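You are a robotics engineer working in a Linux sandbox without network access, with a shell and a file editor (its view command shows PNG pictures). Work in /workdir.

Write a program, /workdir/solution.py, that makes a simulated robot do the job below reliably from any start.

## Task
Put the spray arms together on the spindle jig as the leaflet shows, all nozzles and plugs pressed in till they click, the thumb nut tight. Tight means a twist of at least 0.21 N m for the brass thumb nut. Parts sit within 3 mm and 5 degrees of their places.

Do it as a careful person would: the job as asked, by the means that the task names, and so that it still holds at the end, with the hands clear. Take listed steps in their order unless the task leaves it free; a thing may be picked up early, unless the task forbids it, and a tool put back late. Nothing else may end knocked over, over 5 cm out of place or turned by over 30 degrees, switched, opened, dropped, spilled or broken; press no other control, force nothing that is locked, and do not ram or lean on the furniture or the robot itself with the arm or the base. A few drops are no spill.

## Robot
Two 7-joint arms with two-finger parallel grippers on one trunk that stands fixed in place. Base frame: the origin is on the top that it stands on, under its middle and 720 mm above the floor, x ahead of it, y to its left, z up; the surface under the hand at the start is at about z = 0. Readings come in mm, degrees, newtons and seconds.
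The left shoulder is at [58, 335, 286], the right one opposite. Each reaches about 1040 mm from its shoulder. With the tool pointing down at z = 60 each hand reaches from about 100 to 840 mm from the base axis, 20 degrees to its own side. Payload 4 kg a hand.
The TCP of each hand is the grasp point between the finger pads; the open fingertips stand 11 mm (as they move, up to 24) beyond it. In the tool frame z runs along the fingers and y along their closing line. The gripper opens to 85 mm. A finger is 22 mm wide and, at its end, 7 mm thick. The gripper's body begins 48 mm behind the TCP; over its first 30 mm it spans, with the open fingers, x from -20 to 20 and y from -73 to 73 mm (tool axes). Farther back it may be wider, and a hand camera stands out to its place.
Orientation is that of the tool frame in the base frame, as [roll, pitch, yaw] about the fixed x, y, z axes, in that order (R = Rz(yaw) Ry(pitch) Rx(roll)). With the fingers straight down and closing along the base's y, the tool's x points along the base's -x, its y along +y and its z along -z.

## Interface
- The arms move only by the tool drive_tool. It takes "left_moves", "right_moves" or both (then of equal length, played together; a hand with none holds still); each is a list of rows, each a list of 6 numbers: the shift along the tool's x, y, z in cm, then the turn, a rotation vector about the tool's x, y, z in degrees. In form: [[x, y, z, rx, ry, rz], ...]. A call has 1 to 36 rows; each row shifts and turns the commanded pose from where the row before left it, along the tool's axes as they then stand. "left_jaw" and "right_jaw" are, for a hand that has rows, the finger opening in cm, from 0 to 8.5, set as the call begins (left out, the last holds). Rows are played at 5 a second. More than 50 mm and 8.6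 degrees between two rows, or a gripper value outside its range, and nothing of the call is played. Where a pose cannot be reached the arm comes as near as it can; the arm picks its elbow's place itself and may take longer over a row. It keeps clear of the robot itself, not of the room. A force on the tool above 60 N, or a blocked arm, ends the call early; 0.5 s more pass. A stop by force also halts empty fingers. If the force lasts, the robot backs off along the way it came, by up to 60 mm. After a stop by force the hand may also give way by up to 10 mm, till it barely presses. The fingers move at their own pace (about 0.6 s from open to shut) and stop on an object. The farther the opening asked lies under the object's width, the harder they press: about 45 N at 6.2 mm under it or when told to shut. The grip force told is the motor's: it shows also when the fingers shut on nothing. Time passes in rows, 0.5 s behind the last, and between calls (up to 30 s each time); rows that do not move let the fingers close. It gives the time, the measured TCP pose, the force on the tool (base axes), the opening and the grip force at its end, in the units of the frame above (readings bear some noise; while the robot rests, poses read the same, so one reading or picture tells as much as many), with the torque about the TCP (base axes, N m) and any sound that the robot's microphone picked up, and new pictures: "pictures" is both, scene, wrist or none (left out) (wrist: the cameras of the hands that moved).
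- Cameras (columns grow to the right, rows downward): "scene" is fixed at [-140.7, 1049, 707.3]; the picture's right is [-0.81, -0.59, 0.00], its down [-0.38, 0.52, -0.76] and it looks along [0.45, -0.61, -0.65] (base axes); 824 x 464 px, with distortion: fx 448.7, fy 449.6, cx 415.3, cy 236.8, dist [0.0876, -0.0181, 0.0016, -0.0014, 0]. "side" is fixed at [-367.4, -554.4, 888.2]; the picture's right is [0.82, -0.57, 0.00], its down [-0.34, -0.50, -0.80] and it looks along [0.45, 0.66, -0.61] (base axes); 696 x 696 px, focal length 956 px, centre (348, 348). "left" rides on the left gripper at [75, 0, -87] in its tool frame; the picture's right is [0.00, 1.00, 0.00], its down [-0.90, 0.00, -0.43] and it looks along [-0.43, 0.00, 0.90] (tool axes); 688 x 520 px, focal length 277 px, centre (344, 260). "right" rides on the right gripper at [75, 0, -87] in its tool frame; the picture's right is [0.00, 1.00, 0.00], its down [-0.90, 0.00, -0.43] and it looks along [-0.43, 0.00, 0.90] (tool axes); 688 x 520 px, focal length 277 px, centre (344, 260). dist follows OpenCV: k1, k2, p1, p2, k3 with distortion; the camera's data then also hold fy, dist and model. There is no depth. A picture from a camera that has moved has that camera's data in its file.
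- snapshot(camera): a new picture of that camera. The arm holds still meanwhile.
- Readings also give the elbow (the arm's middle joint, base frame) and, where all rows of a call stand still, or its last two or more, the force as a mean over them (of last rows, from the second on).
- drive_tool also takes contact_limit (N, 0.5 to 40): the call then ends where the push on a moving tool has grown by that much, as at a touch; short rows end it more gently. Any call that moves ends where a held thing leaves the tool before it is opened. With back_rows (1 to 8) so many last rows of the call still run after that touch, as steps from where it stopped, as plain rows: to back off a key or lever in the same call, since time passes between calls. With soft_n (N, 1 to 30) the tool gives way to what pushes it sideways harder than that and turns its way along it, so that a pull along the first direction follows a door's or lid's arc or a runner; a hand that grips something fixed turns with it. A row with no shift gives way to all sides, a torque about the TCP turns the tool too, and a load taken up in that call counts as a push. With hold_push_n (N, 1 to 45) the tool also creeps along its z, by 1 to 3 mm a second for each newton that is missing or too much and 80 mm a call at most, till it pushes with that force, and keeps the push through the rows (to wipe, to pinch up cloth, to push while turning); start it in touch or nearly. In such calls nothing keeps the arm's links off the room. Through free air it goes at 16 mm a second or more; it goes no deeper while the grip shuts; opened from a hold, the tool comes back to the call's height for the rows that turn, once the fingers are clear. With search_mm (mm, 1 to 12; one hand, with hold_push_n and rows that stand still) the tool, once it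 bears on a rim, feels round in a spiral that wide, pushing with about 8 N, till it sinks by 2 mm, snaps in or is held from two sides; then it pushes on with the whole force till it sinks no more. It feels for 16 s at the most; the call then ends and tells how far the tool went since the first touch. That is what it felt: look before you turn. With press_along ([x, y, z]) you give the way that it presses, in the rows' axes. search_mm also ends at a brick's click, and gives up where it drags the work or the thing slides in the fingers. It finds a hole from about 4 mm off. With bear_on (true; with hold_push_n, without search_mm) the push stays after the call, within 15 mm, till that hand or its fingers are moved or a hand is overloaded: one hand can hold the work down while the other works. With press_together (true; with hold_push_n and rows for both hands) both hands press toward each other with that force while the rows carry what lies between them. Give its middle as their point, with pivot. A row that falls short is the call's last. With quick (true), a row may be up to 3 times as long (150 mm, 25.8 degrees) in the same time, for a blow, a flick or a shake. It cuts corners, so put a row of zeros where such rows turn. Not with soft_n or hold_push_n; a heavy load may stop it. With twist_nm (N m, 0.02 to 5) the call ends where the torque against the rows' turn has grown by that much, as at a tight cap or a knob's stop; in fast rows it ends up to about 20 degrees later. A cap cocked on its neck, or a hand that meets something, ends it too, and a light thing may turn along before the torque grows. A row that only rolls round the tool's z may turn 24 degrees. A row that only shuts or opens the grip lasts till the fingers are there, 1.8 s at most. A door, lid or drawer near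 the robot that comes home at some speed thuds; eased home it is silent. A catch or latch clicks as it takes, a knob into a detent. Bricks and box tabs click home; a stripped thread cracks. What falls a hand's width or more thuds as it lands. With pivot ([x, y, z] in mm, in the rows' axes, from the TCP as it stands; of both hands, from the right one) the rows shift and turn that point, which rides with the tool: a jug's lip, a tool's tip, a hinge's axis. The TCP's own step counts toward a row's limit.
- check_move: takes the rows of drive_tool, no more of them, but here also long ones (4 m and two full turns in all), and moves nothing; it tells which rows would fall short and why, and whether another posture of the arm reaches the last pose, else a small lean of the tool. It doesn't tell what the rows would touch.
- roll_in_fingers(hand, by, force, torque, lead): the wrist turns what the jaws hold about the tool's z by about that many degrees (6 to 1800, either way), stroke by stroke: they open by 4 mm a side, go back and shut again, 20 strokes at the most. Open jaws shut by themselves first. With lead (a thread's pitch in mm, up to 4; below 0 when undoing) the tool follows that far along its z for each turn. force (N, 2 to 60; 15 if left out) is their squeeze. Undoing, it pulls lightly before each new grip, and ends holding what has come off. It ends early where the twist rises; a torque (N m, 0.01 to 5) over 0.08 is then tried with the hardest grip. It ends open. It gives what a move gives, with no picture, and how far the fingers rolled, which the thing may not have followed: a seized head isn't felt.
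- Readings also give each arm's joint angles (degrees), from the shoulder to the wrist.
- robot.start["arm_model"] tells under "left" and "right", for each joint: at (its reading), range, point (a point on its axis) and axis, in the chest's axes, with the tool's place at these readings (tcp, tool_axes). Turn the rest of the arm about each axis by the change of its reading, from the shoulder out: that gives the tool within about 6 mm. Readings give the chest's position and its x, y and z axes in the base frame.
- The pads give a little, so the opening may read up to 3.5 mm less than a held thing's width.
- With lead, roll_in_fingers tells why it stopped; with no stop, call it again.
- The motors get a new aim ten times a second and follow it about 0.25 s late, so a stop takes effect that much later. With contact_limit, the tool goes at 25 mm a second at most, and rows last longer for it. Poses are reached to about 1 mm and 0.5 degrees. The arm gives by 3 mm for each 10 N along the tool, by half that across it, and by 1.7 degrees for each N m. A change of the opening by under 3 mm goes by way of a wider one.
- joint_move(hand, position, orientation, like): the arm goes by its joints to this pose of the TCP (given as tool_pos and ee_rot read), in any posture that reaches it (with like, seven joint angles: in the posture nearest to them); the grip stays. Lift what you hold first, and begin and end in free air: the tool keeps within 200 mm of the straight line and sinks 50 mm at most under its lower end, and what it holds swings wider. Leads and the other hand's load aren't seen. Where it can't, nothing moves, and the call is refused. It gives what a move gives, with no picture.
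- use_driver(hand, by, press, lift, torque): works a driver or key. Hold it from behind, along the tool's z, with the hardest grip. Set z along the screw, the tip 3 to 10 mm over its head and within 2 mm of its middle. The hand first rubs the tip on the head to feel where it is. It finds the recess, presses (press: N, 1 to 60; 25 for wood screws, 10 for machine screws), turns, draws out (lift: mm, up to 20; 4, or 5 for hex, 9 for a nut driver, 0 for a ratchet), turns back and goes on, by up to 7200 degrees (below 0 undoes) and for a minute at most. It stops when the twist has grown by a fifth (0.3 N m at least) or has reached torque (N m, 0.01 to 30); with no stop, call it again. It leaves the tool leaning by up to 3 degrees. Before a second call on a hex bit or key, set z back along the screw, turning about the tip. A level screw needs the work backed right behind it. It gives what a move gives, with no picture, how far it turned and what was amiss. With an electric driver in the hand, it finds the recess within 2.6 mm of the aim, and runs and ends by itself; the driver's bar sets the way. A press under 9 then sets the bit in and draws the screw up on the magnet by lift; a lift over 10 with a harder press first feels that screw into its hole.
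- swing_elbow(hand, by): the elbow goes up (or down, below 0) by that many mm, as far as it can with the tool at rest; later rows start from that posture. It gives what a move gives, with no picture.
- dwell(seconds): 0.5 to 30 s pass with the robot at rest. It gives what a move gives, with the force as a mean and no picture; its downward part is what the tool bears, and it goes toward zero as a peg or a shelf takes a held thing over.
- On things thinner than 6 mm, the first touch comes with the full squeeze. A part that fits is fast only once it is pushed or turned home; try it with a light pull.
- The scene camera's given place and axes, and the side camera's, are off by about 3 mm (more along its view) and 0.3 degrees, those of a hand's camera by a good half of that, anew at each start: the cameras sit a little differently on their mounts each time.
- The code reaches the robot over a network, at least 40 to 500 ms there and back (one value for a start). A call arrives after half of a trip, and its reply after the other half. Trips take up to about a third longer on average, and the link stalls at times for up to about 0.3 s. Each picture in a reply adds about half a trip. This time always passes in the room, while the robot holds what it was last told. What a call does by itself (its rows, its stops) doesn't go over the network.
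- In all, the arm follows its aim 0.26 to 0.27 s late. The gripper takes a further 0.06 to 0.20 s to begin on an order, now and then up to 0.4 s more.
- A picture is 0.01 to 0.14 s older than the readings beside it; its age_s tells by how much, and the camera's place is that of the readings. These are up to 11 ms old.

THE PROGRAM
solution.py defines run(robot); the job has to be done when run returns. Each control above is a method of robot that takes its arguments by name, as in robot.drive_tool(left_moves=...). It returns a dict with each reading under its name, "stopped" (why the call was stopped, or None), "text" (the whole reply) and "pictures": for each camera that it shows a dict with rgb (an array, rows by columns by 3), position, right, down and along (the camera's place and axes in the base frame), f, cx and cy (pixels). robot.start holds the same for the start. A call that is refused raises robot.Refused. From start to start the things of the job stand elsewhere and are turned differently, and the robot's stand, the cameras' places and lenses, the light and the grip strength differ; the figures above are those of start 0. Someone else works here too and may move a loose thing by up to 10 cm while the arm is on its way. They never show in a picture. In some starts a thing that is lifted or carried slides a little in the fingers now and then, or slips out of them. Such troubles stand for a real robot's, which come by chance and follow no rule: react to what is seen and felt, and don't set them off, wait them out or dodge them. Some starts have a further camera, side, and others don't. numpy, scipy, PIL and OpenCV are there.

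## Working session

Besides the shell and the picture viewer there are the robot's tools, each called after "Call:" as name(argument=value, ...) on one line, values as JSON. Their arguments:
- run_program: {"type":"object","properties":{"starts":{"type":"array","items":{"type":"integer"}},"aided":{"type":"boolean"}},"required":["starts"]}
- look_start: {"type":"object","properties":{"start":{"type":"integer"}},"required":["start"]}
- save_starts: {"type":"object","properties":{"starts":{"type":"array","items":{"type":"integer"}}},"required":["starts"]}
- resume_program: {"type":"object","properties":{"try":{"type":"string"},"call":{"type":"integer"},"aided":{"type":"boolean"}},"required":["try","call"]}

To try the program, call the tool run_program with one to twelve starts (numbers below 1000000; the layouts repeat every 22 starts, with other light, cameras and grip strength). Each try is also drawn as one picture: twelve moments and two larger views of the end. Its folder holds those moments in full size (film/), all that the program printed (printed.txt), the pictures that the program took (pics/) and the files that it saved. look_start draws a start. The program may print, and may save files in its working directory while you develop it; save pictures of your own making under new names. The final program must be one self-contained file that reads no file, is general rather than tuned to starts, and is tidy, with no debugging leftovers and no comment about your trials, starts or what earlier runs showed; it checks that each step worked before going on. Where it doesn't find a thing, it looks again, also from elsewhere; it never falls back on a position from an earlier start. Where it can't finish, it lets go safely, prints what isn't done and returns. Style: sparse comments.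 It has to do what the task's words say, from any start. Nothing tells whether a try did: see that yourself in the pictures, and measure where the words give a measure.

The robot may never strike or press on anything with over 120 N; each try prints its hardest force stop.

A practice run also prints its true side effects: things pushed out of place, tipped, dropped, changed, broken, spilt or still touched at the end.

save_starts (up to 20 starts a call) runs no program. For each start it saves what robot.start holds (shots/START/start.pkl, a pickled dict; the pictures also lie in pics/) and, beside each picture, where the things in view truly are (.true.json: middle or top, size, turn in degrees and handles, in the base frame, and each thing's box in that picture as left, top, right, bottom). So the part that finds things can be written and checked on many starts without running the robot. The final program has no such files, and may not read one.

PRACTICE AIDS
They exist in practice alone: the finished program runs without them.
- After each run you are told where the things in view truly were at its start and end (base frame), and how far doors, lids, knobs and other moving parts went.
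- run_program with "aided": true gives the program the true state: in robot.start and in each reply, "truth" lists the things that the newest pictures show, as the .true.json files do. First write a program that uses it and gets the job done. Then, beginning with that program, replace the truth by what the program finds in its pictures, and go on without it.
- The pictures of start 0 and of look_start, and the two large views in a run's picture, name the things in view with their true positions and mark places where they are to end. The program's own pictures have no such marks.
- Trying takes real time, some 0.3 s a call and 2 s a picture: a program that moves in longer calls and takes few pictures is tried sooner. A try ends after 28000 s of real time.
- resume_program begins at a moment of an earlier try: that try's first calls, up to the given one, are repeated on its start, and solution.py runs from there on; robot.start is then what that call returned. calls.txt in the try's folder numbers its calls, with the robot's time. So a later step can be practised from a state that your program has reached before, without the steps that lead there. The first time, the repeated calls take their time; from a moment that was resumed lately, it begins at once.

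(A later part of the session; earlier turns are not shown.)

Call:
run_program(starts=[124,125,126,127,128,129,130,131,132,133,134,135])

```text
start 124: the program ran to its end; ended at 869 s after 350 calls; force stops 0; side effects: none; picture: runs/040_start124/film.png
truly, at the start (base frame, mm): wash arm middle [329.0, 596.0, 9.0], turned -1.0 degrees; rinse arm middle [327.0, 141.0, 8.0], turned -7.0 degrees; bearing bush middle [157.0, 791.0, 6.0], turned -93.0 degrees; spacer sleeve middle [473.0, 816.0, 14.0], turned -179.0 degrees; thrust ring middle [395.0, -28.0, 5.0], turned -90.0 degrees; wash nozzle middle [158.0, 372.0, 12.0], turned 86.0 degrees; wash nozzle middle [579.0, 708.0, 12.0], turned -124.0 degrees; wash nozzle middle [631.0, 699.0, 12.0], turned -68.0 degrees; large end plug middle [468.0, 697.0, 12.0], turned 0.0 degrees; wash nozzle middle [142.0, 471.0, 12.0], turned 87.0 degrees; wash nozzle middle [180.0, 543.0, 12.0], turned 17.0 degrees; wash nozzle middle [177.0, 690.0, 12.0], turned 86.0 degrees; large end plug middle [75.0, 707.0, 12.0], turned 63.0 degrees; rinse nozzle middle [182.0, 304.0, 12.0], turned -120.0 degrees; small end plug middle [177.0, 210.0, 12.0], turned -53.0 degrees; small end plug middle [577.0, 50.0, 12.0], turned 28.0 degrees
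truly, at the end (base frame, mm): wash arm middle [345.0, 370.0, 41.0], turned 90.0 degrees; rinse arm middle [345.0, 370.0, 85.0], turned 0.0 degrees; bearing bush middle [345.0, 370.0, 26.0], turned -114.0 degrees; spacer sleeve middle [346.0, 370.0, 64.0], turned 84.0 degrees; thrust ring middle [344.0, 370.0, 97.0], turned -2.0 degrees; wash nozzle middle [345.0, 320.0, 53.0], turned 2.0 degrees; wash nozzle middle [345.0, 449.0, 53.0], turned -102.0 degrees; wash nozzle middle [344.0, 478.0, 53.0], turned -67.0 degrees; large end plug middle [344.0, 510.0, 53.0], turned -6.0 degrees; wash nozzle middle [346.0, 291.0, 53.0], turned 110.0 degrees; wash nozzle middle [346.0, 262.0, 53.0], turned 44.0 degrees; wash nozzle middle [345.0, 420.0, 53.0], turned 48.0 degrees; large end plug middle [346.0, 230.0, 53.0], turned 7.0 degrees; rinse nozzle middle [260.0, 369.0, 96.0], turned -106.0 degrees; small end plug middle [225.0, 369.0, 95.0], turned -63.0 degrees; small end plug middle [465.0, 371.0, 96.0], turned 86.0 degrees
The spray arms are assembled and the thumb nut is tight.

start 125: the program ran to its end; ended at 1132 s after 506 calls; force stops 0; side effects: none; picture: runs/040_start125/film.png
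truly, at the start (base frame, mm): wash arm middle [328.0, 476.0, 9.0], turned -1.0 degrees; rinse arm middle [332.0, 37.0, 8.0], turned -1.0 degrees; bearing bush middle [494.0, 581.0, 6.0], turned -53.0 degrees; spacer sleeve middle [361.0, 702.0, 14.0], turned 129.0 degrees; thrust ring middle [391.0, -41.0, 5.0], turned 179.0 degrees; wash nozzle middle [175.0, 609.0, 12.0], turned 99.0 degrees; wash nozzle middle [297.0, 713.0, 12.0], turned 125.0 degrees; wash nozzle middle [406.0, 717.0, 12.0], turned -126.0 degrees; large end plug middle [438.0, 559.0, 12.0], turned -169.0 degrees; wash nozzle middle [118.0, 461.0, 12.0], turned 20.0 degrees; wash nozzle middle [132.0, 631.0, 12.0], turned -121.0 degrees; wash nozzle middle [409.0, 675.0, 12.0], turned -178.0 degrees; large end plug middle [65.0, 570.0, 12.0], turned 79.0 degrees; rinse nozzle middle [148.0, 113.0, 12.0], turned 51.0 degrees; small end plug middle [543.0, -56.0, 12.0], turned -27.0 degrees; small end plug middle [90.0, 56.0, 12.0], turned -119.0 degrees
truly, at the end (base frame, mm): wash arm middle [345.0, 271.0, 41.0], turned -90.0 degrees; rinse arm middle [345.0, 270.0, 85.0], turned -180.0 degrees; bearing bush middle [345.0, 270.0, 26.0], turned -171.0 degrees; spacer sleeve middle [345.0, 270.0, 64.0], turned 86.0 degrees; thrust ring middle [344.0, 271.0, 97.0], turned 169.0 degrees; wash nozzle middle [344.0, 163.0, 53.0], turned -26.0 degrees; wash nozzle middle [345.0, 350.0, 53.0], turned 27.0 degrees; wash nozzle middle [345.0, 192.0, 53.0], turned 127.0 degrees; large end plug middle [344.0, 131.0, 53.0], turned -171.0 degrees; wash nozzle middle [345.0, 221.0, 53.0], turned -59.0 degrees; wash nozzle middle [345.0, 321.0, 53.0], turned -144.0 degrees; wash nozzle middle [346.0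, 379.0, 53.0], turned 178.0 degrees; large end plug middle [346.0, 411.0, 53.0], turned 83.0 degrees; rinse nozzle middle [293.0, 270.0, 95.0], turned 66.0 degrees; small end plug middle [225.0, 269.0, 96.0], turned 62.0 degrees; small end plug middle [465.0, 271.0, 96.0], turned -13.0 degrees
the large end plug was not where it had been seen
the wash nozzle was not where it had been seen
the large end plug was not where it had been seen
the wash nozzle slipped out of the fingers
the large end plug was not where it had been seen
the rinse arm slipped out of the fingers
The spray arms are assembled and the thumb nut is tight.

start 126: the program ran to its end; ended at 953 s after 376 calls; force stops 0; side effects: none; picture: runs/040_start126/film.png
truly, at the start (base frame, mm): wash arm middle [350.0, 592.0, 9.0], turned -2.0 degrees; rinse arm middle [353.0, 155.0, 8.0], turned 5.0 degrees; bearing bush middle [448.0, 732.0, 6.0], turned 135.0 degrees; spacer sleeve middle [438.0, 661.0, 14.0], turned 103.0 degrees; thrust ring middle [477.0, 81.0, 5.0], turned 87.0 degrees; wash nozzle middle [482.0, 680.0, 12.0], turned 12.0 degrees; wash nozzle middle [499.0, 812.0, 12.0], turned -110.0 degrees; wash nozzle middle [402.0, 826.0, 12.0], turned -92.0 degrees; large end plug middle [117.0, 748.0, 12.0], turned -133.0 degrees; wash nozzle middle [567.0, 697.0, 12.0], turned 48.0 degrees; wash nozzle middle [351.0, 835.0, 12.0], turned 98.0 degrees; wash nozzle middle [87.0, 510.0, 12.0], turned -11.0 degrees; large end plug middle [153.0, 624.0, 12.0], turned -140.0 degrees; rinse nozzle middle [171.0, 303.0, 12.0], turned -120.0 degrees; small end plug middle [160.0, 13.0, 12.0], turned -4.0 degrees; small end plug middle [139.0, 355.0, 12.0],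 turned 179.0 degrees
truly, at the end (base frame, mm): wash arm middle [345.0, 370.0, 41.0], turned 90.0 degrees; rinse arm middle [345.0, 370.0, 85.0], turned 0.0 degrees; bearing bush middle [345.0, 370.0, 26.0], turned 128.0 degrees; spacer sleeve middle [345.0, 370.0, 64.0], turned 104.0 degrees; thrust ring middle [345.0, 371.0, 97.0], turned 152.0 degrees; wash nozzle middle [345.0, 291.0, 53.0], turned -79.0 degrees; wash nozzle middle [344.0, 478.0, 53.0], turned -104.0 degrees; wash nozzle middle [345.0, 420.0, 53.0], turned -76.0 degrees; large end plug middle [344.0, 510.0, 53.0], turned 172.0 degrees; wash nozzle middle [344.0, 449.0, 53.0], turned 25.0 degrees; wash nozzle middle [345.0, 262.0, 53.0], turned 45.0 degrees; wash nozzle middle [345.0, 320.0, 53.0], turned -101.0 degrees; large end plug middle [345.0, 230.0, 53.0], turned 165.0 degrees; rinse nozzle middle [260.0, 370.0, 96.0], turned -108.0 degrees; small end plug middle [225.0, 370.0, 95.0], turned -29.0 degrees; small end plug middle [465.0, 370.0, 96.0], turned -137.0 degrees
The spray arms are assembled and the thumb nut is tight.

start 127: the program ran to its end; ended at 874 s after 373 calls; force stops 0; side effects: none; picture: runs/040_start127/film.png
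truly, at the start (base frame, mm): wash arm middle [350.0, 592.0, 9.0], turned -2.0 degrees; rinse arm middle [348.0, 140.0, 8.0], turned -4.0 degrees; bearing bush middle [455.0, 725.0, 6.0], turned -134.0 degrees; spacer sleeve middle [150.0, 562.0, 14.0], turned -79.0 degrees; thrust ring middle [450.0, 21.0, 5.0], turned 112.0 degrees; wash nozzle middle [350.0, 825.0, 12.0], turned 89.0 degrees; wash nozzle middle [87.0, 576.0, 12.0], turned -106.0 degrees; wash nozzle middle [475.0, 788.0, 12.0], turned -167.0 degrees; large end plug middle [83.0, 755.0, 12.0], turned -45.0 degrees; wash nozzle middle [583.0, 672.0, 12.0], turned 84.0 degrees; wash nozzle middle [301.0, 786.0, 12.0], turned 37.0 degrees; wash nozzle middle [234.0, 802.0, 12.0], turned -41.0 degrees; large end plug middle [176.0, 456.0, 12.0], turned 91.0 degrees; rinse nozzle middle [134.0, 154.0, 12.0], turned 166.0 degrees; small end plug middle [173.0, 314.0, 12.0], turned 143.0 degrees; small end plug middle [92.0, 35.0, 12.0], turned 69.0 degrees
truly, at the end (base frame, mm): wash arm middle [345.0, 369.0, 41.0], turned 90.0 degrees; rinse arm middle [344.0, 370.0, 85.0], turned 0.0 degrees; bearing bush middle [345.0, 370.0, 26.0], turned 116.0 degrees; spacer sleeve middle [345.0, 370.0, 64.0], turned -132.0 degrees; thrust ring middle [344.0, 370.0, 97.0], turned 138.0 degrees; wash nozzle middle [345.0, 419.0, 53.0], turned 31.0 degrees; wash nozzle middle [345.0, 319.0, 53.0], turned -127.0 degrees; wash nozzle middle [346.0, 448.0, 53.0], turned 156.0 degrees; large end plug middle [346.0, 509.0, 54.0], turned -102.0 degrees; wash nozzle middle [346.0, 477.0, 53.0], turned 33.0 degrees; wash nozzle middle [344.0, 261.0, 53.0], turned -8.0 degrees; wash nozzle middle [345.0, 290.0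, 53.0], turned -171.0 degrees; large end plug middle [344.0, 229.0, 53.0], turned 112.0 degrees; rinse nozzle middle [292.0, 370.0, 96.0], turned -180.0 degrees; small end plug middle [224.0, 371.0, 96.0], turned -164.0 degrees; small end plug middle [464.0, 369.0, 96.0], turned 180.0 degrees
the small end plug was not where it had been seen
The spray arms are assembled and the thumb nut is tight.

start 128: the program ran to its end; ended at 880 s after 361 calls; force stops 0; side effects: none; picture: runs/040_start128/film.png
truly, at the start (base frame, mm): wash arm middle [225.0, 547.0, 9.0], turned 3.0 degrees; rinse arm middle [288.0, 117.0, 8.0], turned -3.0 degrees; bearing bush middle [482.0, 737.0, 6.0], turned -60.0 degrees; spacer sleeve middle [532.0, 573.0, 14.0], turned 25.0 degrees; thrust ring middle [521.0, 26.0, 5.0], turned 151.0 degrees; wash nozzle middle [582.0, 563.0, 12.0], turned -170.0 degrees; wash nozzle middle [83.0, 722.0, 12.0], turned -161.0 degrees; wash nozzle middle [391.0, 622.0, 12.0], turned -84.0 degrees; large end plug middle [427.0, 687.0, 12.0], turned -8.0 degrees; wash nozzle middle [392.0, 757.0, 12.0], turned 126.0 degrees; wash nozzle middle [106.0, 647.0, 12.0], turned 113.0 degrees; wash nozzle middle [157.0, 774.0, 12.0], turned 87.0 degrees; large end plug middle [309.0, 755.0, 12.0], turned 104.0 degrees; rinse nozzle middle [472.0, -40.0, 12.0], turned -147.0 degrees; small end plug middle [236.0, 61.0, 12.0], turned -96.0 degrees; small end plug middle [108.0, 93.0, 12.0], turned 160.0 degrees
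truly, at the end (base frame, mm): wash arm middle [295.0, 321.0, 41.0], turned 90.0 degrees; rinse arm middle [295.0, 320.0, 85.0], turned 0.0 degrees; bearing bush middle [296.0, 320.0, 26.0], turned -38.0 degrees; spacer sleeve middle [295.0, 321.0, 64.0], turned -47.0 degrees; thrust ring middle [295.0, 321.0, 97.0], turned -133.0 degrees; wash nozzle middle [295.0, 400.0, 53.0], turned 171.0 degrees; wash nozzle middle [296.0, 213.0, 53.0], turned 141.0 degrees; wash nozzle middle [295.0, 371.0, 53.0], turned -142.0 degrees; large end plug middle [296.0, 181.0, 53.0], turned -111.0 degrees; wash nozzle middle [296.0, 271.0, 53.0], turned 106.0 degrees; wash nozzle middle [295.0, 429.0, 53.0], turned 91.0 degrees; wash nozzle middle [296.0, 242.0, 53.0], turned 16.0 degrees; large end plug middle [295.0, 461.0, 53.0], turned 108.0 degrees; rinse nozzle middle [243.0, 320.0, 96.0], turned -43.0 degrees; small end plug middle [175.0, 319.0, 96.0], turned -75.0 degrees; small end plug middle [416.0, 321.0, 96.0], turned -158.0 degrees
The spray arms are assembled and the thumb nut is tight.

start 129: the program ran to its end; ended at 813 s after 355 calls; force stops 0; side effects: none; picture: runs/040_start129/film.png
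truly, at the start (base frame, mm): wash arm middle [258.0, 561.0, 9.0], turned -1.0 degrees; rinse arm middle [350.0, 102.0, 8.0], turned 2.0 degrees; bearing bush middle [654.0, 710.0, 6.0], turned 69.0 degrees; spacer sleeve middle [472.0, 764.0, 14.0], turned 80.0 degrees; thrust ring middle [75.0, 74.0, 5.0], turned -108.0 degrees; wash nozzle middle [181.0, 717.0, 12.0], turned 16.0 degrees; wash nozzle middle [428.0, 765.0, 12.0], turned 109.0 degrees; wash nozzle middle [155.0, 644.0, 12.0], turned -142.0 degrees; large end plug middle [541.0, 651.0, 12.0], turned 107.0 degrees; wash nozzle middle [481.0, 683.0, 12.0], turned 83.0 degrees; wash nozzle middle [230.0, 766.0, 12.0], turned 64.0 degrees; wash nozzle middle [608.0, 571.0, 12.0], turned -15.0 degrees; large end plug middle [486.0, 581.0, 12.0], turned -157.0 degrees; rinse nozzle middle [108.0, 250.0, 12.0], turned 75.0 degrees; small end plug middle [468.0, -23.0, 12.0], turned 1.0 degrees; small end plug middle [76.0, 180.0, 12.0], turned 40.0 degrees
truly, at the end (base frame, mm): wash arm middle [345.0, 321.0, 41.0], turned -90.0 degrees; rinse arm middle [345.0, 320.0, 85.0], turned 0.0 degrees; bearing bush middle [345.0, 320.0, 26.0], turned -19.0 degrees; spacer sleeve middle [345.0, 320.0, 64.0], turned -1.0 degrees; thrust ring middle [344.0, 320.0, 97.0], turned -123.0 degrees; wash nozzle middle [345.0, 271.0, 53.0], turned -70.0 degrees; wash nozzle middle [345.0, 429.0, 53.0], turned 68.0 degrees; wash nozzle middle [345.0, 371.0, 53.0], turned -174.0 degrees; large end plug middle [346.0, 181.0, 53.0], turned 21.0 degrees; wash nozzle middle [346.0, 242.0, 53.0], turned 60.0 degrees; wash nozzle middle [345.0, 400.0, 53.0], turned 31.0 degrees; wash nozzle middle [346.0, 213.0, 53.0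], turned -80.0 degrees; large end plug middle [344.0, 461.0, 53.0], turned -129.0 degrees; rinse nozzle middle [260.0, 319.0, 95.0], turned 72.0 degrees; small end plug middle [465.0, 321.0, 96.0], turned 78.0 degrees; small end plug middle [225.0, 319.0, 96.0], turned 70.0 degrees
The spray arms are assembled and the thumb nut is tight.

start 130: the program ran to its end; ended at 888 s after 378 calls; force stops 0; side effects: none; picture: runs/040_start130/film.png
truly, at the start (base frame, mm): wash arm middle [299.0, 627.0, 9.0], turned 0.0 degrees; rinse arm middle [294.0, 219.0, 8.0], turned 2.0 degrees; bearing bush middle [205.0, 852.0, 6.0], turned -108.0 degrees; spacer sleeve middle [396.0, 755.0, 14.0], turned -42.0 degrees; thrust ring middle [491.0, 107.0, 5.0], turned -78.0 degrees; wash nozzle middle [470.0, 879.0, 12.0], turned 27.0 degrees; wash nozzle middle [159.0, 835.0, 12.0], turned 158.0 degrees; wash nozzle middle [510.0, 703.0, 12.0], turned -65.0 degrees; large end plug middle [462.0, 769.0, 12.0], turned 72.0 degrees; wash nozzle middle [47.0, 739.0, 12.0], turned -88.0 degrees; wash nozzle middle [103.0, 560.0, 12.0], turned -76.0 degrees; wash nozzle middle [425.0, 833.0, 12.0], turned 108.0 degrees; large end plug middle [36.0, 623.0, 12.0], turned -141.0 degrees; rinse nozzle middle [22.0, 81.0, 12.0], turned 88.0 degrees; small end plug middle [495.0, 43.0, 12.0], turned -49.0 degrees; small end plug middle [58.0, 104.0, 12.0], turned -110.0 degrees
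truly, at the end (base frame, mm): wash arm middle [295.0, 420.0, 41.0], turned 90.0 degrees; rinse arm middle [295.0, 420.0, 85.0], turned 0.0 degrees; bearing bush middle [295.0, 420.0, 26.0], turned -23.0 degrees; spacer sleeve middle [294.0, 420.0, 64.0], turned -80.0 degrees; thrust ring middle [296.0, 420.0, 97.0], turned 14.0 degrees; wash nozzle middle [295.0, 370.0, 53.0], turned -62.0 degrees; wash nozzle middle [295.0, 499.0, 53.0], turned 82.0 degrees; wash nozzle middle [295.0, 528.0, 53.0], turned -12.0 degrees; large end plug middle [295.0, 280.0, 53.0], turned -44.0 degrees; wash nozzle middle [295.0, 470.0, 53.0], turned -140.0 degrees; wash nozzle middle [295.0, 341.0, 53.0], turned -119.0 degrees; wash nozzle middle [295.0, 312.0, 53.0], turned -11.0 degrees; large end plug middle [295.0, 560.0, 53.0], turned 157.0 degrees; rinse nozzle middle [243.0, 420.0, 96.0], turned 26.0 degrees; small end plug middle [175.0, 421.0, 95.0], turned 37.0 degrees; small end plug middle [415.0, 419.0, 96.0], turned -87.0 degrees
the bearing bush was not where it had been seen
The spray arms are assembled and the thumb nut is tight.

start 131: the program ran to its end; ended at 849 s after 372 calls; force stops 0; side effects: none; picture: runs/040_start131/film.png
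truly, at the start (base frame, mm): wash arm middle [288.0, 542.0, 9.0], turned -1.0 degrees; rinse arm middle [275.0, 85.0, 8.0], turned -2.0 degrees; bearing bush middle [384.0, 644.0, 6.0], turned 65.0 degrees; spacer sleeve middle [467.0, 771.0, 14.0], turned 104.0 degrees; thrust ring middle [492.0, 63.0, 5.0], turned -70.0 degrees; wash nozzle middle [-18.0, 427.0, 12.0], turned 110.0 degrees; wash nozzle middle [98.0, 581.0, 12.0], turned 100.0 degrees; wash nozzle middle [279.0, 761.0, 12.0], turned 70.0 degrees; large end plug middle [389.0, 749.0, 12.0], turned -28.0 degrees; wash nozzle middle [247.0, 706.0, 16.0], turned 0.0 degrees; wash nozzle middle [101.0, 510.0, 12.0], turned -106.0 degrees; wash nozzle middle [603.0, 698.0, 12.0], turned -164.0 degrees; large end plug middle [531.0, 646.0, 12.0], turned 25.0 degrees; rinse nozzle middle [131.0, 228.0, 12.0], turned -69.0 degrees; small end plug middle [78.0, 247.0, 12.0], turned -29.0 degrees; small end plug middle [-26.0, 138.0, 12.0], turned 142.0 degrees
truly, at the end (base frame, mm): wash arm middle [295.0, 320.0, 41.0], turned -90.0 degrees; rinse arm middle [296.0, 320.0, 85.0], turned 0.0 degrees; bearing bush middle [296.0, 320.0, 26.0], turned 26.0 degrees; spacer sleeve middle [295.0, 320.0, 64.0], turned 117.0 degrees; thrust ring middle [295.0, 320.0, 97.0], turned 1.0 degrees; wash nozzle middle [295.0, 370.0, 53.0], turned 49.0 degrees; wash nozzle middle [295.0, 399.0, 53.0], turned 123.0 degrees; wash nozzle middle [294.0, 428.0, 53.0], turned -5.0 degrees; large end plug middle [294.0, 460.0, 53.0], turned -12.0 degrees; wash nozzle middle [296.0, 241.0, 53.0], turned 5.0 degrees; wash nozzle middle [295.0, 270.0, 53.0], turned -177.0 degrees; wash nozzle middle [296.0, 212.0, 53.0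], turned 85.0 degrees; large end plug middle [296.0, 180.0, 53.0], turned -105.0 degrees; rinse nozzle middle [244.0, 320.0, 95.0], turned -45.0 degrees; small end plug middle [176.0, 320.0, 95.0], turned 7.0 degrees; small end plug middle [416.0, 320.0, 96.0], turned -74.0 degrees
the small end plug was not where it had been seen
The spray arms are assembled and the thumb nut is tight.

start 132: the program ran to its end; ended at 1057 s after 408 calls; force stops 0; side effects: none; picture: runs/040_start132/film.png
truly, at the start (base frame, mm): wash arm middle [205.0, 538.0, 9.0], turned 4.0 degrees; rinse arm middle [298.0, 86.0, 8.0], turned -8.0 degrees; bearing bush middle [541.0, 581.0, 6.0], turned -140.0 degrees; spacer sleeve middle [609.0, 636.0, 14.0], turned -97.0 degrees; thrust ring middle [385.0, 10.0, 5.0], turned 40.0 degrees; wash nozzle middle [49.0, 638.0, 12.0], turned -171.0 degrees; wash nozzle middle [478.0, 579.0, 12.0], turned 77.0 degrees; wash nozzle middle [537.0, 737.0, 12.0], turned 3.0 degrees; large end plug middle [429.0, 641.0, 12.0], turned -106.0 degrees; wash nozzle middle [118.0, 695.0, 12.0], turned -39.0 degrees; wash nozzle middle [77.0, 744.0, 12.0], turned 91.0 degrees; wash nozzle middle [306.0, 774.0, 12.0], turned 154.0 degrees; large end plug middle [372.0, 741.0, 12.0], turned 174.0 degrees; rinse nozzle middle [343.0, -10.0, 12.0], turned 90.0 degrees; small end plug middle [73.0, -42.0, 12.0], turned 66.0 degrees; small end plug middle [479.0, 47.0, 12.0], turned -89.0 degrees
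truly, at the end (base frame, mm): wash arm middle [295.0, 321.0, 41.0], turned 90.0 degrees; rinse arm middle [295.0, 320.0, 85.0], turned 0.0 degrees; spacer sleeve middle [295.0, 320.0, 64.0], turned 164.0 degrees; thrust ring middle [295.0, 320.0, 97.0], turned 46.0 degrees; wash nozzle middle [295.0, 429.0, 53.0], turned 99.0 degrees; wash nozzle middle [295.0, 371.0, 53.0], turned 93.0 degrees; wash nozzle middle [295.0, 400.0, 53.0], turned 137.0 degrees; large end plug middle [294.0, 461.0, 53.0], turned -81.0 degrees; wash nozzle middle [296.0, 213.0, 53.0], turned -161.0 degrees; wash nozzle middle [295.0, 242.0, 53.0], turned 25.0 degrees; wash nozzle middle [295.0, 271.0, 53.0], turned 123.0 degrees; large end plug middle [296.0, 181.0, 53.0], turned 64.0 degrees; rinse nozzle middle [347.0, 320.0, 95.0], turned 93.0 degrees; small end plug middle [175.0, 320.0, 96.0], turned 96.0 degrees; small end plug middle [415.0, 320.0, 96.0], turned -36.0 degrees; rinse nozzle middle [243.0, 320.0, 95.0], turned -162.0 degrees
the wash nozzle slipped out of the fingers
the rinse arm slipped out of the fingers
The spray arms are assembled and the thumb nut is tight.

start 133: the program ran to its end; ended at 1023 s after 382 calls; force stops 0; side effects: none; picture: runs/040_start133/film.png
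truly, at the start (base frame, mm): wash arm middle [334.0, 494.0, 9.0], turned -5.0 degrees; rinse arm middle [321.0, 45.0, 8.0], turned 11.0 degrees; bearing bush middle [471.0, 629.0, 6.0], turned 165.0 degrees; spacer sleeve middle [453.0, 570.0, 14.0], turned -18.0 degrees; thrust ring middle [171.0, -35.0, 5.0], turned -89.0 degrees; wash nozzle middle [263.0, 699.0, 12.0], turned -146.0 degrees; wash nozzle middle [179.0, 721.0, 12.0], turned -153.0 degrees; wash nozzle middle [496.0, 563.0, 12.0], turned -54.0 degrees; large end plug middle [144.0, 263.0, 12.0], turned -104.0 degrees; wash nozzle middle [399.0, 709.0, 12.0], turned 175.0 degrees; wash nozzle middle [178.0, 413.0, 12.0], turned -125.0 degrees; wash nozzle middle [185.0, 612.0, 12.0], turned 164.0 degrees; large end plug middle [326.0, 686.0, 12.0], turned 55.0 degrees; rinse nozzle middle [580.0, -111.0, 12.0], turned -39.0 degrees; small end plug middle [136.0, 182.0, 12.0], turned -16.0 degrees; small end plug middle [94.0, -26.0, 12.0], turned 166.0 degrees
truly, at the end (base frame, mm): wash arm middle [345.0, 269.0, 41.0], turned -90.0 degrees; rinse arm middle [345.0, 270.0, 85.0], turned -180.0 degrees; bearing bush middle [345.0, 270.0, 26.0], turned 73.0 degrees; spacer sleeve middle [345.0, 270.0, 64.0], turned -58.0 degrees; thrust ring middle [345.0, 271.0, 97.0], turned 32.0 degrees; wash nozzle middle [345.0, 219.0, 53.0], turned 153.0 degrees; wash nozzle middle [346.0, 377.0, 53.0], turned -170.0 degrees; wash nozzle middle [345.0, 190.0, 53.0], turned -62.0 degrees; large end plug middle [346.0, 409.0, 53.0], turned -107.0 degrees; wash nozzle middle [344.0, 161.0, 53.0], turned 149.0 degrees; wash nozzle middle [345.0, 319.0, 53.0], turned -91.0 degrees; wash nozzle middle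 [346.0, 348.0, 53.0], turned 80.0 degrees; large end plug middle [344.0, 129.0, 53.0], turned -3.0 degrees; rinse nozzle middle [397.0, 270.0, 95.0], turned -5.0 degrees; small end plug middle [225.0, 269.0, 96.0], turned 23.0 degrees; small end plug middle [465.0, 270.0, 95.0], turned 37.0 degrees
the spacer sleeve slipped out of the fingers
The spray arms are assembled and the thumb nut is tight.

start 134: the program ran to its end; ended at 860 s after 362 calls; force stops 0; side effects: none; picture: runs/040_start134/film.png
truly, at the start (base frame, mm): wash arm middle [336.0, 594.0, 9.0], turned -2.0 degrees; rinse arm middle [354.0, 153.0, 8.0], turned -2.0 degrees; bearing bush middle [449.0, 806.0, 6.0], turned -134.0 degrees; spacer sleeve middle [519.0, 676.0, 14.0], turned -19.0 degrees; thrust ring middle [640.0, 29.0, 5.0], turned 114.0 degrees; wash nozzle middle [427.0, 657.0, 12.0], turned 172.0 degrees; wash nozzle middle [146.0, 381.0, 12.0], turned -61.0 degrees; wash nozzle middle [607.0, 711.0, 12.0], turned -72.0 degrees; large end plug middle [438.0, 716.0, 12.0], turned -109.0 degrees; wash nozzle middle [155.0, 437.0, 12.0], turned -65.0 degrees; wash nozzle middle [158.0, 475.0, 12.0], turned 159.0 degrees; wash nozzle middle [152.0, 608.0, 12.0], turned -162.0 degrees; large end plug middle [119.0, 768.0, 12.0], turned 4.0 degrees; rinse nozzle middle [142.0, 279.0, 12.0], turned 170.0 degrees; small end plug middle [88.0, 98.0, 12.0], turned -57.0 degrees; small end plug middle [589.0, 80.0, 12.0], turned 131.0 degrees
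truly, at the end (base frame, mm): wash arm middle [345.0, 371.0, 41.0], turned 90.0 degrees; rinse arm middle [344.0, 370.0, 85.0], turned 0.0 degrees; bearing bush middle [345.0, 371.0, 26.0], turned -106.0 degrees; spacer sleeve middle [345.0, 369.0, 64.0], turned -56.0 degrees; thrust ring middle [345.0, 370.0, 97.0], turned -134.0 degrees; wash nozzle middle [345.0, 450.0, 53.0], turned 135.0 degrees; wash nozzle middle [345.0, 321.0, 53.0], turned -122.0 degrees; wash nozzle middle [344.0, 479.0, 53.0], turned -59.0 degrees; large end plug middle [344.0, 511.0, 53.0], turned -154.0 degrees; wash nozzle middle [345.0, 292.0, 53.0], turned -40.0 degrees; wash nozzle middle [346.0, 263.0, 53.0], turned -180.0 degrees; wash nozzle middle [345.0, 421.0, 53.0], turned 97.0 degrees; large end plug middle [346.0, 231.0, 53.0], turned -11.0 degrees; rinse nozzle middle [292.0, 370.0, 96.0], turned 169.0 degrees; small end plug middle [464.0, 371.0, 95.0], turned -17.0 degrees; small end plug middle [225.0, 369.0, 95.0], turned -115.0 degrees
the large end plug was not where it had been seen
The spray arms are assembled and the thumb nut is tight.

start 135: the program ran to its end; ended at 908 s after 362 calls; force stops 0; side effects: none; picture: runs/040_start135/film.png
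truly, at the start (base frame, mm): wash arm middle [262.0, 580.0, 9.0], turned 5.0 degrees; rinse arm middle [356.0, 162.0, 8.0], turned 1.0 degrees; bearing bush middle [144.0, 680.0, 6.0], turned 46.0 degrees; spacer sleeve middle [505.0, 621.0, 14.0], turned -163.0 degrees; thrust ring middle [83.0, 91.0, 5.0], turned -162.0 degrees; wash nozzle middle [470.0, 677.0, 12.0], turned 59.0 degrees; wash nozzle middle [555.0, 688.0, 12.0], turned 128.0 degrees; wash nozzle middle [515.0, 723.0, 12.0], turned -21.0 degrees; large end plug middle [258.0, 805.0, 12.0], turned 178.0 degrees; wash nozzle middle [96.0, 684.0, 12.0], turned 13.0 degrees; wash nozzle middle [430.0, 649.0, 12.0], turned -92.0 degrees; wash nozzle middle [321.0, 815.0, 12.0], turned 0.0 degrees; large end plug middle [372.0, 837.0, 12.0], turned -33.0 degrees; rinse nozzle middle [162.0, 195.0, 12.0], turned -4.0 degrees; small end plug middle [160.0, 362.0, 12.0], turned -148.0 degrees; small end plug middle [501.0, 8.0, 12.0], turned -159.0 degrees
truly, at the end (base frame, mm): wash arm middle [345.0, 371.0, 41.0], turned 90.0 degrees; rinse arm middle [346.0, 370.0, 85.0], turned 0.0 degrees; bearing bush middle [345.0, 370.0, 26.0], turned 119.0 degrees; spacer sleeve middle [344.0, 370.0, 64.0], turned 155.0 degrees; thrust ring middle [345.0, 371.0, 97.0], turned -102.0 degrees; wash nozzle middle [346.0, 263.0, 53.0], turned 54.0 degrees; wash nozzle middle [345.0, 479.0, 53.0], turned 176.0 degrees; wash nozzle middle [345.0, 450.0, 53.0], turned -51.0 degrees; large end plug middle [346.0, 231.0, 53.0], turned 9.0 degrees; wash nozzle middle [345.0, 321.0, 53.0], turned -12.0 degrees; wash nozzle middle [346.0, 292.0, 53.0], turned -75.0 degrees; wash nozzle middle [345.0, 421.0, 53.0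], turned -40.0 degrees; large end plug middle [344.0, 511.0, 53.0], turned -60.0 degrees; rinse nozzle middle [261.0, 370.0, 96.0], turned -1.0 degrees; small end plug middle [225.0, 370.0, 96.0], turned 153.0 degrees; small end plug middle [466.0, 371.0, 95.0], turned -78.0 degrees
the rinse arm was not where it had been seen
The spray arms are assembled and the thumb nut is tight.
```

```bash
cd /workdir; python tmp/c4.py 040 2>&1 | cut -c1-220 | tail -16; cat src/a_base.py src/b_parts.py
```

```text
040_start130 ['1030.0', '740.0', '398.0T'] snaps 14 [] [[-0.35, 0.81, 0.65], [-0.98, 0.84, 0.7]]
040_start131 ['960.0', '820.0', '372.0T'] snaps 14 [] [[0.12, 0.66, 0.58], [-0.46, 0.64, 0.53]]
040_start132 ['1030.0', '750.0', '398.0T'] snaps 14 [] [[-0.49, 0.82, 0.63], [-0.33, 0.8, 0.61]]
040_start133 ['1030.0', '740.0', '373.0T'] snaps 14 [] [[-0.23, 0.83, 0.61], [-0.91, 0.75, 0.65]]
040_start134 ['1030.0', '740.0', '398.0T'] snaps 14 [] [[-0.26, 0.62, 0.49], [-1.36, 0.61, 0.53]]
040_start135 ['1030.0', '740.0', '398.0T'] snaps 14 [] [[0.36, 0.73, 0.6], [-0.5, 0.68, 0.56]]
bearing bush 12 z [-1.33 -1.11 -0.51] like [0.53 0.53 0.61] rim [0.57 0.59 0.62]
wash arm 12 z [-0.34  0.3   1.01] like [0.57 0.59 0.69] rim [0.57 0.59 0.69]
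wash nozzle 84 z [-3.04 -0.7   7.36] like [0.  0.  0.8] rim [0.08 0.28 0.54]
large end plug 24 z [-3.26 -0.95  3.79] like [0.   0.5  0.71] rim [0.28 0.36 0.49]
spacer sleeve 13 z [-2.37 -0.52  1.95] like [0.   0.53 0.71] rim [0.2  0.51 0.6 ]
rinse arm 14 z [-0.81 -0.36  0.12] like [0.   0.19 0.8 ] rim [0.11 0.28 0.8 ]
rinse nozzle 48 z [-2.93 -1.41  0.85] like [0.37 0.51 0.68] rim [0.23 0.37 0.5 ]
small end plug 26 z [-3.59 -1.83  3.49] like [0.   0.39 0.56] rim [0.05 0.36 0.49]
thrust ring 12 z [-2.03  0.2   0.95] like [0.62 0.63 0.7 ] rim [0.44 0.48 0.66]
thumb nut 24 z [-1.36 -0.44  0.47] like [0.61 0.65 0.74] rim [0.49 0.54 0.6 ]
"""Assemble the spray arm set on its spindle jig, in the leaflet's order (mm, degrees, N)."""
import itertools
from contextlib import suppress
from dataclasses import dataclass, replace
from operator import itemgetter

import cv2
import numpy as np
from scipy import ndimage
from scipy.spatial.transform import Rotation

UP = np.array([0.0, 0.0, 1.0])
first = itemgetter(0)


def turn(vector):
    return Rotation.from_rotvec(vector, degrees=True).as_matrix()


def turn_of(matrix):
    return Rotation.from_matrix(matrix).as_rotvec(degrees=True)


def about_z(angle):
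    c, s = np.cos(np.radians(angle)), np.sin(np.radians(angle))
    return np.array([[c, -s, 0], [s, c, 0], [0, 0, 1]])


def about_y(angle):
    c, s = np.cos(np.radians(angle)), np.sin(np.radians(angle))
    return np.array([[c, 0, s], [0, 1, 0], [-s, 0, c]])


def tool_axes(yaw, tilt=0.0):
    """Fingers down; the camera looks toward yaw, and a tilt above 0 leans the fingers that way."""
    return about_z(yaw) @ about_y(-tilt) @ np.diag([-1.0, 1.0, -1.0])


def heading(vector):
    return np.degrees(np.arctan2(vector[1], vector[0]))


def wrap(angle, period=360):
    return (angle + period / 2) % period - period / 2


def norm(vector):
    return np.linalg.norm(vector, axis=-1)


def at_height(point, z):
    return np.array([point[0], point[1], z], float)


def circle(radius, z, centre=(0, 0), count=32):
    a = np.arange(count) * 2 * np.pi / count
    return np.c_[centre[0] + radius * np.cos(a), centre[1] + radius * np.sin(a), np.full(count, z)]


def box(xs, ys, zs):
    return np.array(list(itertools.product(xs, ys, zs)), float)


def frame(point, axes=np.eye(3)):
    return np.block([[axes, np.reshape(point, (3, 1))], [np.zeros(3), 1]])


def placed(where, points):
    return points @ where[:3, :3].T + where[:3, 3]


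# ---------------------------------------------------------------- the things on the table

@dataclass(eq=False)
class Kind:
    """A shape on its base: convex solids from the bottom up, and closed lines on its top and underside."""
    name: str
    colour: str
    width: float
    height: float
    solids: list
    lines: list
    stem: float = 0
    underside: tuple = ()
    length: float = 0
    edge: tuple = ()


@dataclass(eq=False)
class Thing:
    kind: Kind
    where: np.ndarray

    @property
    def middle(self):
        return placed(self.where, UP * self.kind.height / 2)

    @property
    def stance(self):
        """1 upright, -1 upside down, 0 lying (an arm: on its end), or ON_EDGE."""
        return ON_EDGE if self.kind in ARMS and abs(self.where[2, 1]) > 0.7 else round(self.where[2, 2])

    @property
    def askew(self):
        """An arm that neither lies flat on the table nor stands on its end."""
        return self.kind in ARMS and self.stance != 0 and self.middle[2] > self.kind.height / 2 + 2.5

    def turned(self, vector):
        """Its frame after a turn about its own middle."""
        half = UP * self.kind.height / 2
        return self.where @ frame(half, turn(vector)) @ frame(-half)

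    def levelled(self):
        """Its frame without the roll about its length, which level fingers do not follow."""
        return self.turned([-wrap(heading(self.where[2, 2:0:-1]), 90) * self.askew, 0, 0])


@dataclass(eq=False)
class Load(Thing):
    """A part in the tool frame, and its width between the pads."""
    width: float

    @property
    def least(self):
        """With the pads nearer than this, the part is not between them."""
        return min(self.width, self.kind.width) - 4


def peg(name, colour, stem_width, stem, width, height, nozzle):
    r, s = width / 2, stem_width / 2
    shank = np.r_[circle(s - 0.7, 0), circle(s, 0.7), circle(s, stem)]
    if nozzle:
        head = np.r_[circle(r, stem), circle(r, height - 4), circle(r - 2.7, height)]
        lines = [circle(0.28 * r, height)]
    else:
        head = np.r_[circle(r, stem), circle(r, height - 0.8), circle(r - 0.7, height)]
        lines = []
    return Kind(name, colour, width, height, [shank, head], lines, stem)


def ring(name, colour, width, height):
    body = np.r_[circle(width / 2, 0), circle(width / 2, height)]
    return Kind(name, colour, width, height, [body], [circle(6.5, height)], underside=(circle(6.5, 0),))


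def thumb_nut():
    hub, body = np.r_[circle(10, 0), circle(10, 6)], np.r_[circle(15.6, 6), circle(15.6, 17.2), circle(14.8, 18)]
    return Kind("thumb nut", "brass", 32, 18, [hub, body], [circle(5.4, 18)], 6, (circle(10, 0), circle(5.4, 0)))


def slab(name, colour, edge, height, holes):
    """A flat thing, mirrored about both axes; edge gives the corners of one quarter."""
    half = np.r_[np.array(edge) * [-1, 1], edge[::-1]]
    outline = np.c_[np.r_[half, -half], np.full(2 * len(half), height)]
    lines = [outline] + [circle(bore / 2, height, (x, y)) for x, y, bore in holes]
    underside = tuple(line * [1, 1, 0] for line in lines[:2])
    return Kind(name, colour, 2 * edge[-1][1], height, [], lines, 0, underside, 2 * edge[0][0], edge)


def flank(kind):
    """The rim of a flat thing's side face."""
    half = kind.lines[0][:len(kind.lines[0]) // 2]
    return np.r_[half, half[::-1] * [1, 1, 0]]


def both_ways(spans):
    return [sign * span for span in spans for sign in (-1, 1)]


def jig_solids():
    solids = [circle(1, PLATE_TOP, count=96) * np.r_[PLATE, 1], circle(16.5, COLLAR_TOP),
              np.r_[circle(6, COLLAR_TOP), circle(6, 96)]]
    for angle, (span, half, top) in CRADLES.items():
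        sides = (span - 6, span + 6)
        pieces = [box(sides, (-half, half), (PLATE_TOP, top - 9))]
        pieces += [np.r_[box(sides, (s * half, s * (half - 5)), (top - 9, top - 6)),
                         box(sides, (s * half, s * (half - 1.5)), (top,))] for s in (-1, 1)]
        solids += [piece @ about_z(angle).T for piece in pieces]
    return solids


ON_EDGE, SLANTING = 2, 3
PLATE = np.array([135.1, 157.5])
PLATE_TOP, COLLAR_TOP, SPINDLE_TOP, THREAD_PITCH, TRAY_TOP = 10, 20, 120, 1.5, 13
CRADLES = {90: (124, 20.4, 41), 270: (124, 20.4, 41), 0: (103, 16.7, 87), 180: (103, 16.7, 87)}
WASH_JETS, WASH_ENDS = both_ways((50, 79, 108)), both_ways((140,))
RINSE_JETS, RINSE_ENDS = both_ways((52, 85)), both_ways((120,))

JIG = Kind("spindle jig", "any", 315, PLATE_TOP, jig_solids(), [], length=270)
BUSH = ring("bearing bush", "white", 32, 12)
SLEEVE = ring("spacer sleeve", "black", 24, 28)
THRUST_RING = ring("thrust ring", "orange", 28, 9)
NUT = thumb_nut()
WASH_NOZZLE = peg("wash nozzle", "blue", 9, 9, 16, 24, True)
LARGE_PLUG = peg("large end plug", "black", 12, 9, 21, 24, False)
RINSE_NOZZLE = peg("rinse nozzle", "yellow", 7, 8, 14, 23, True)
SMALL_PLUG = peg("small end plug", "red", 10, 8, 18, 23, False)
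WASH_ARM = slab("wash arm", "any", [(156, 11.5), (154, 13.5), (40, 17), (20, 22)], 18,
                [(0, 0, 12.8)] + [(x, 0, 9.4) for x in WASH_JETS] + [(x, 0, 12.4) for x in WASH_ENDS])
RINSE_ARM = slab("rinse arm", "green", [(134, 9), (132, 11), (32, 11), (16, 18)], 15,
                 [(0, 0, 12.8)] + [(x, 0, 7.4) for x in RINSE_JETS] + [(x, 0, 10.4) for x in RINSE_ENDS])
ARMS = (WASH_ARM, RINSE_ARM)
TRAYS = [slab("tray", "white", [(xs[-1] + 23, 48)], TRAY_TOP, [(x, y, 10) for x in xs for y in (-26, 26)])
         for xs in ((-69, -23, 23, 69), (-46, 0, 46))]
SET = {TRAYS[0]: 1, TRAYS[1]: 1, WASH_ARM: 1, RINSE_ARM: 1, BUSH: 1, SLEEVE: 1, THRUST_RING: 1, NUT: 1,
       WASH_NOZZLE: 6, LARGE_PLUG: 2, RINSE_NOZZLE: 4, SMALL_PLUG: 2}
HOLES = {WASH_NOZZLE: (WASH_ARM, WASH_JETS), LARGE_PLUG: (WASH_ARM, WASH_ENDS),
         RINSE_NOZZLE: (RINSE_ARM, RINSE_JETS), SMALL_PLUG: (RINSE_ARM, RINSE_ENDS)}
```

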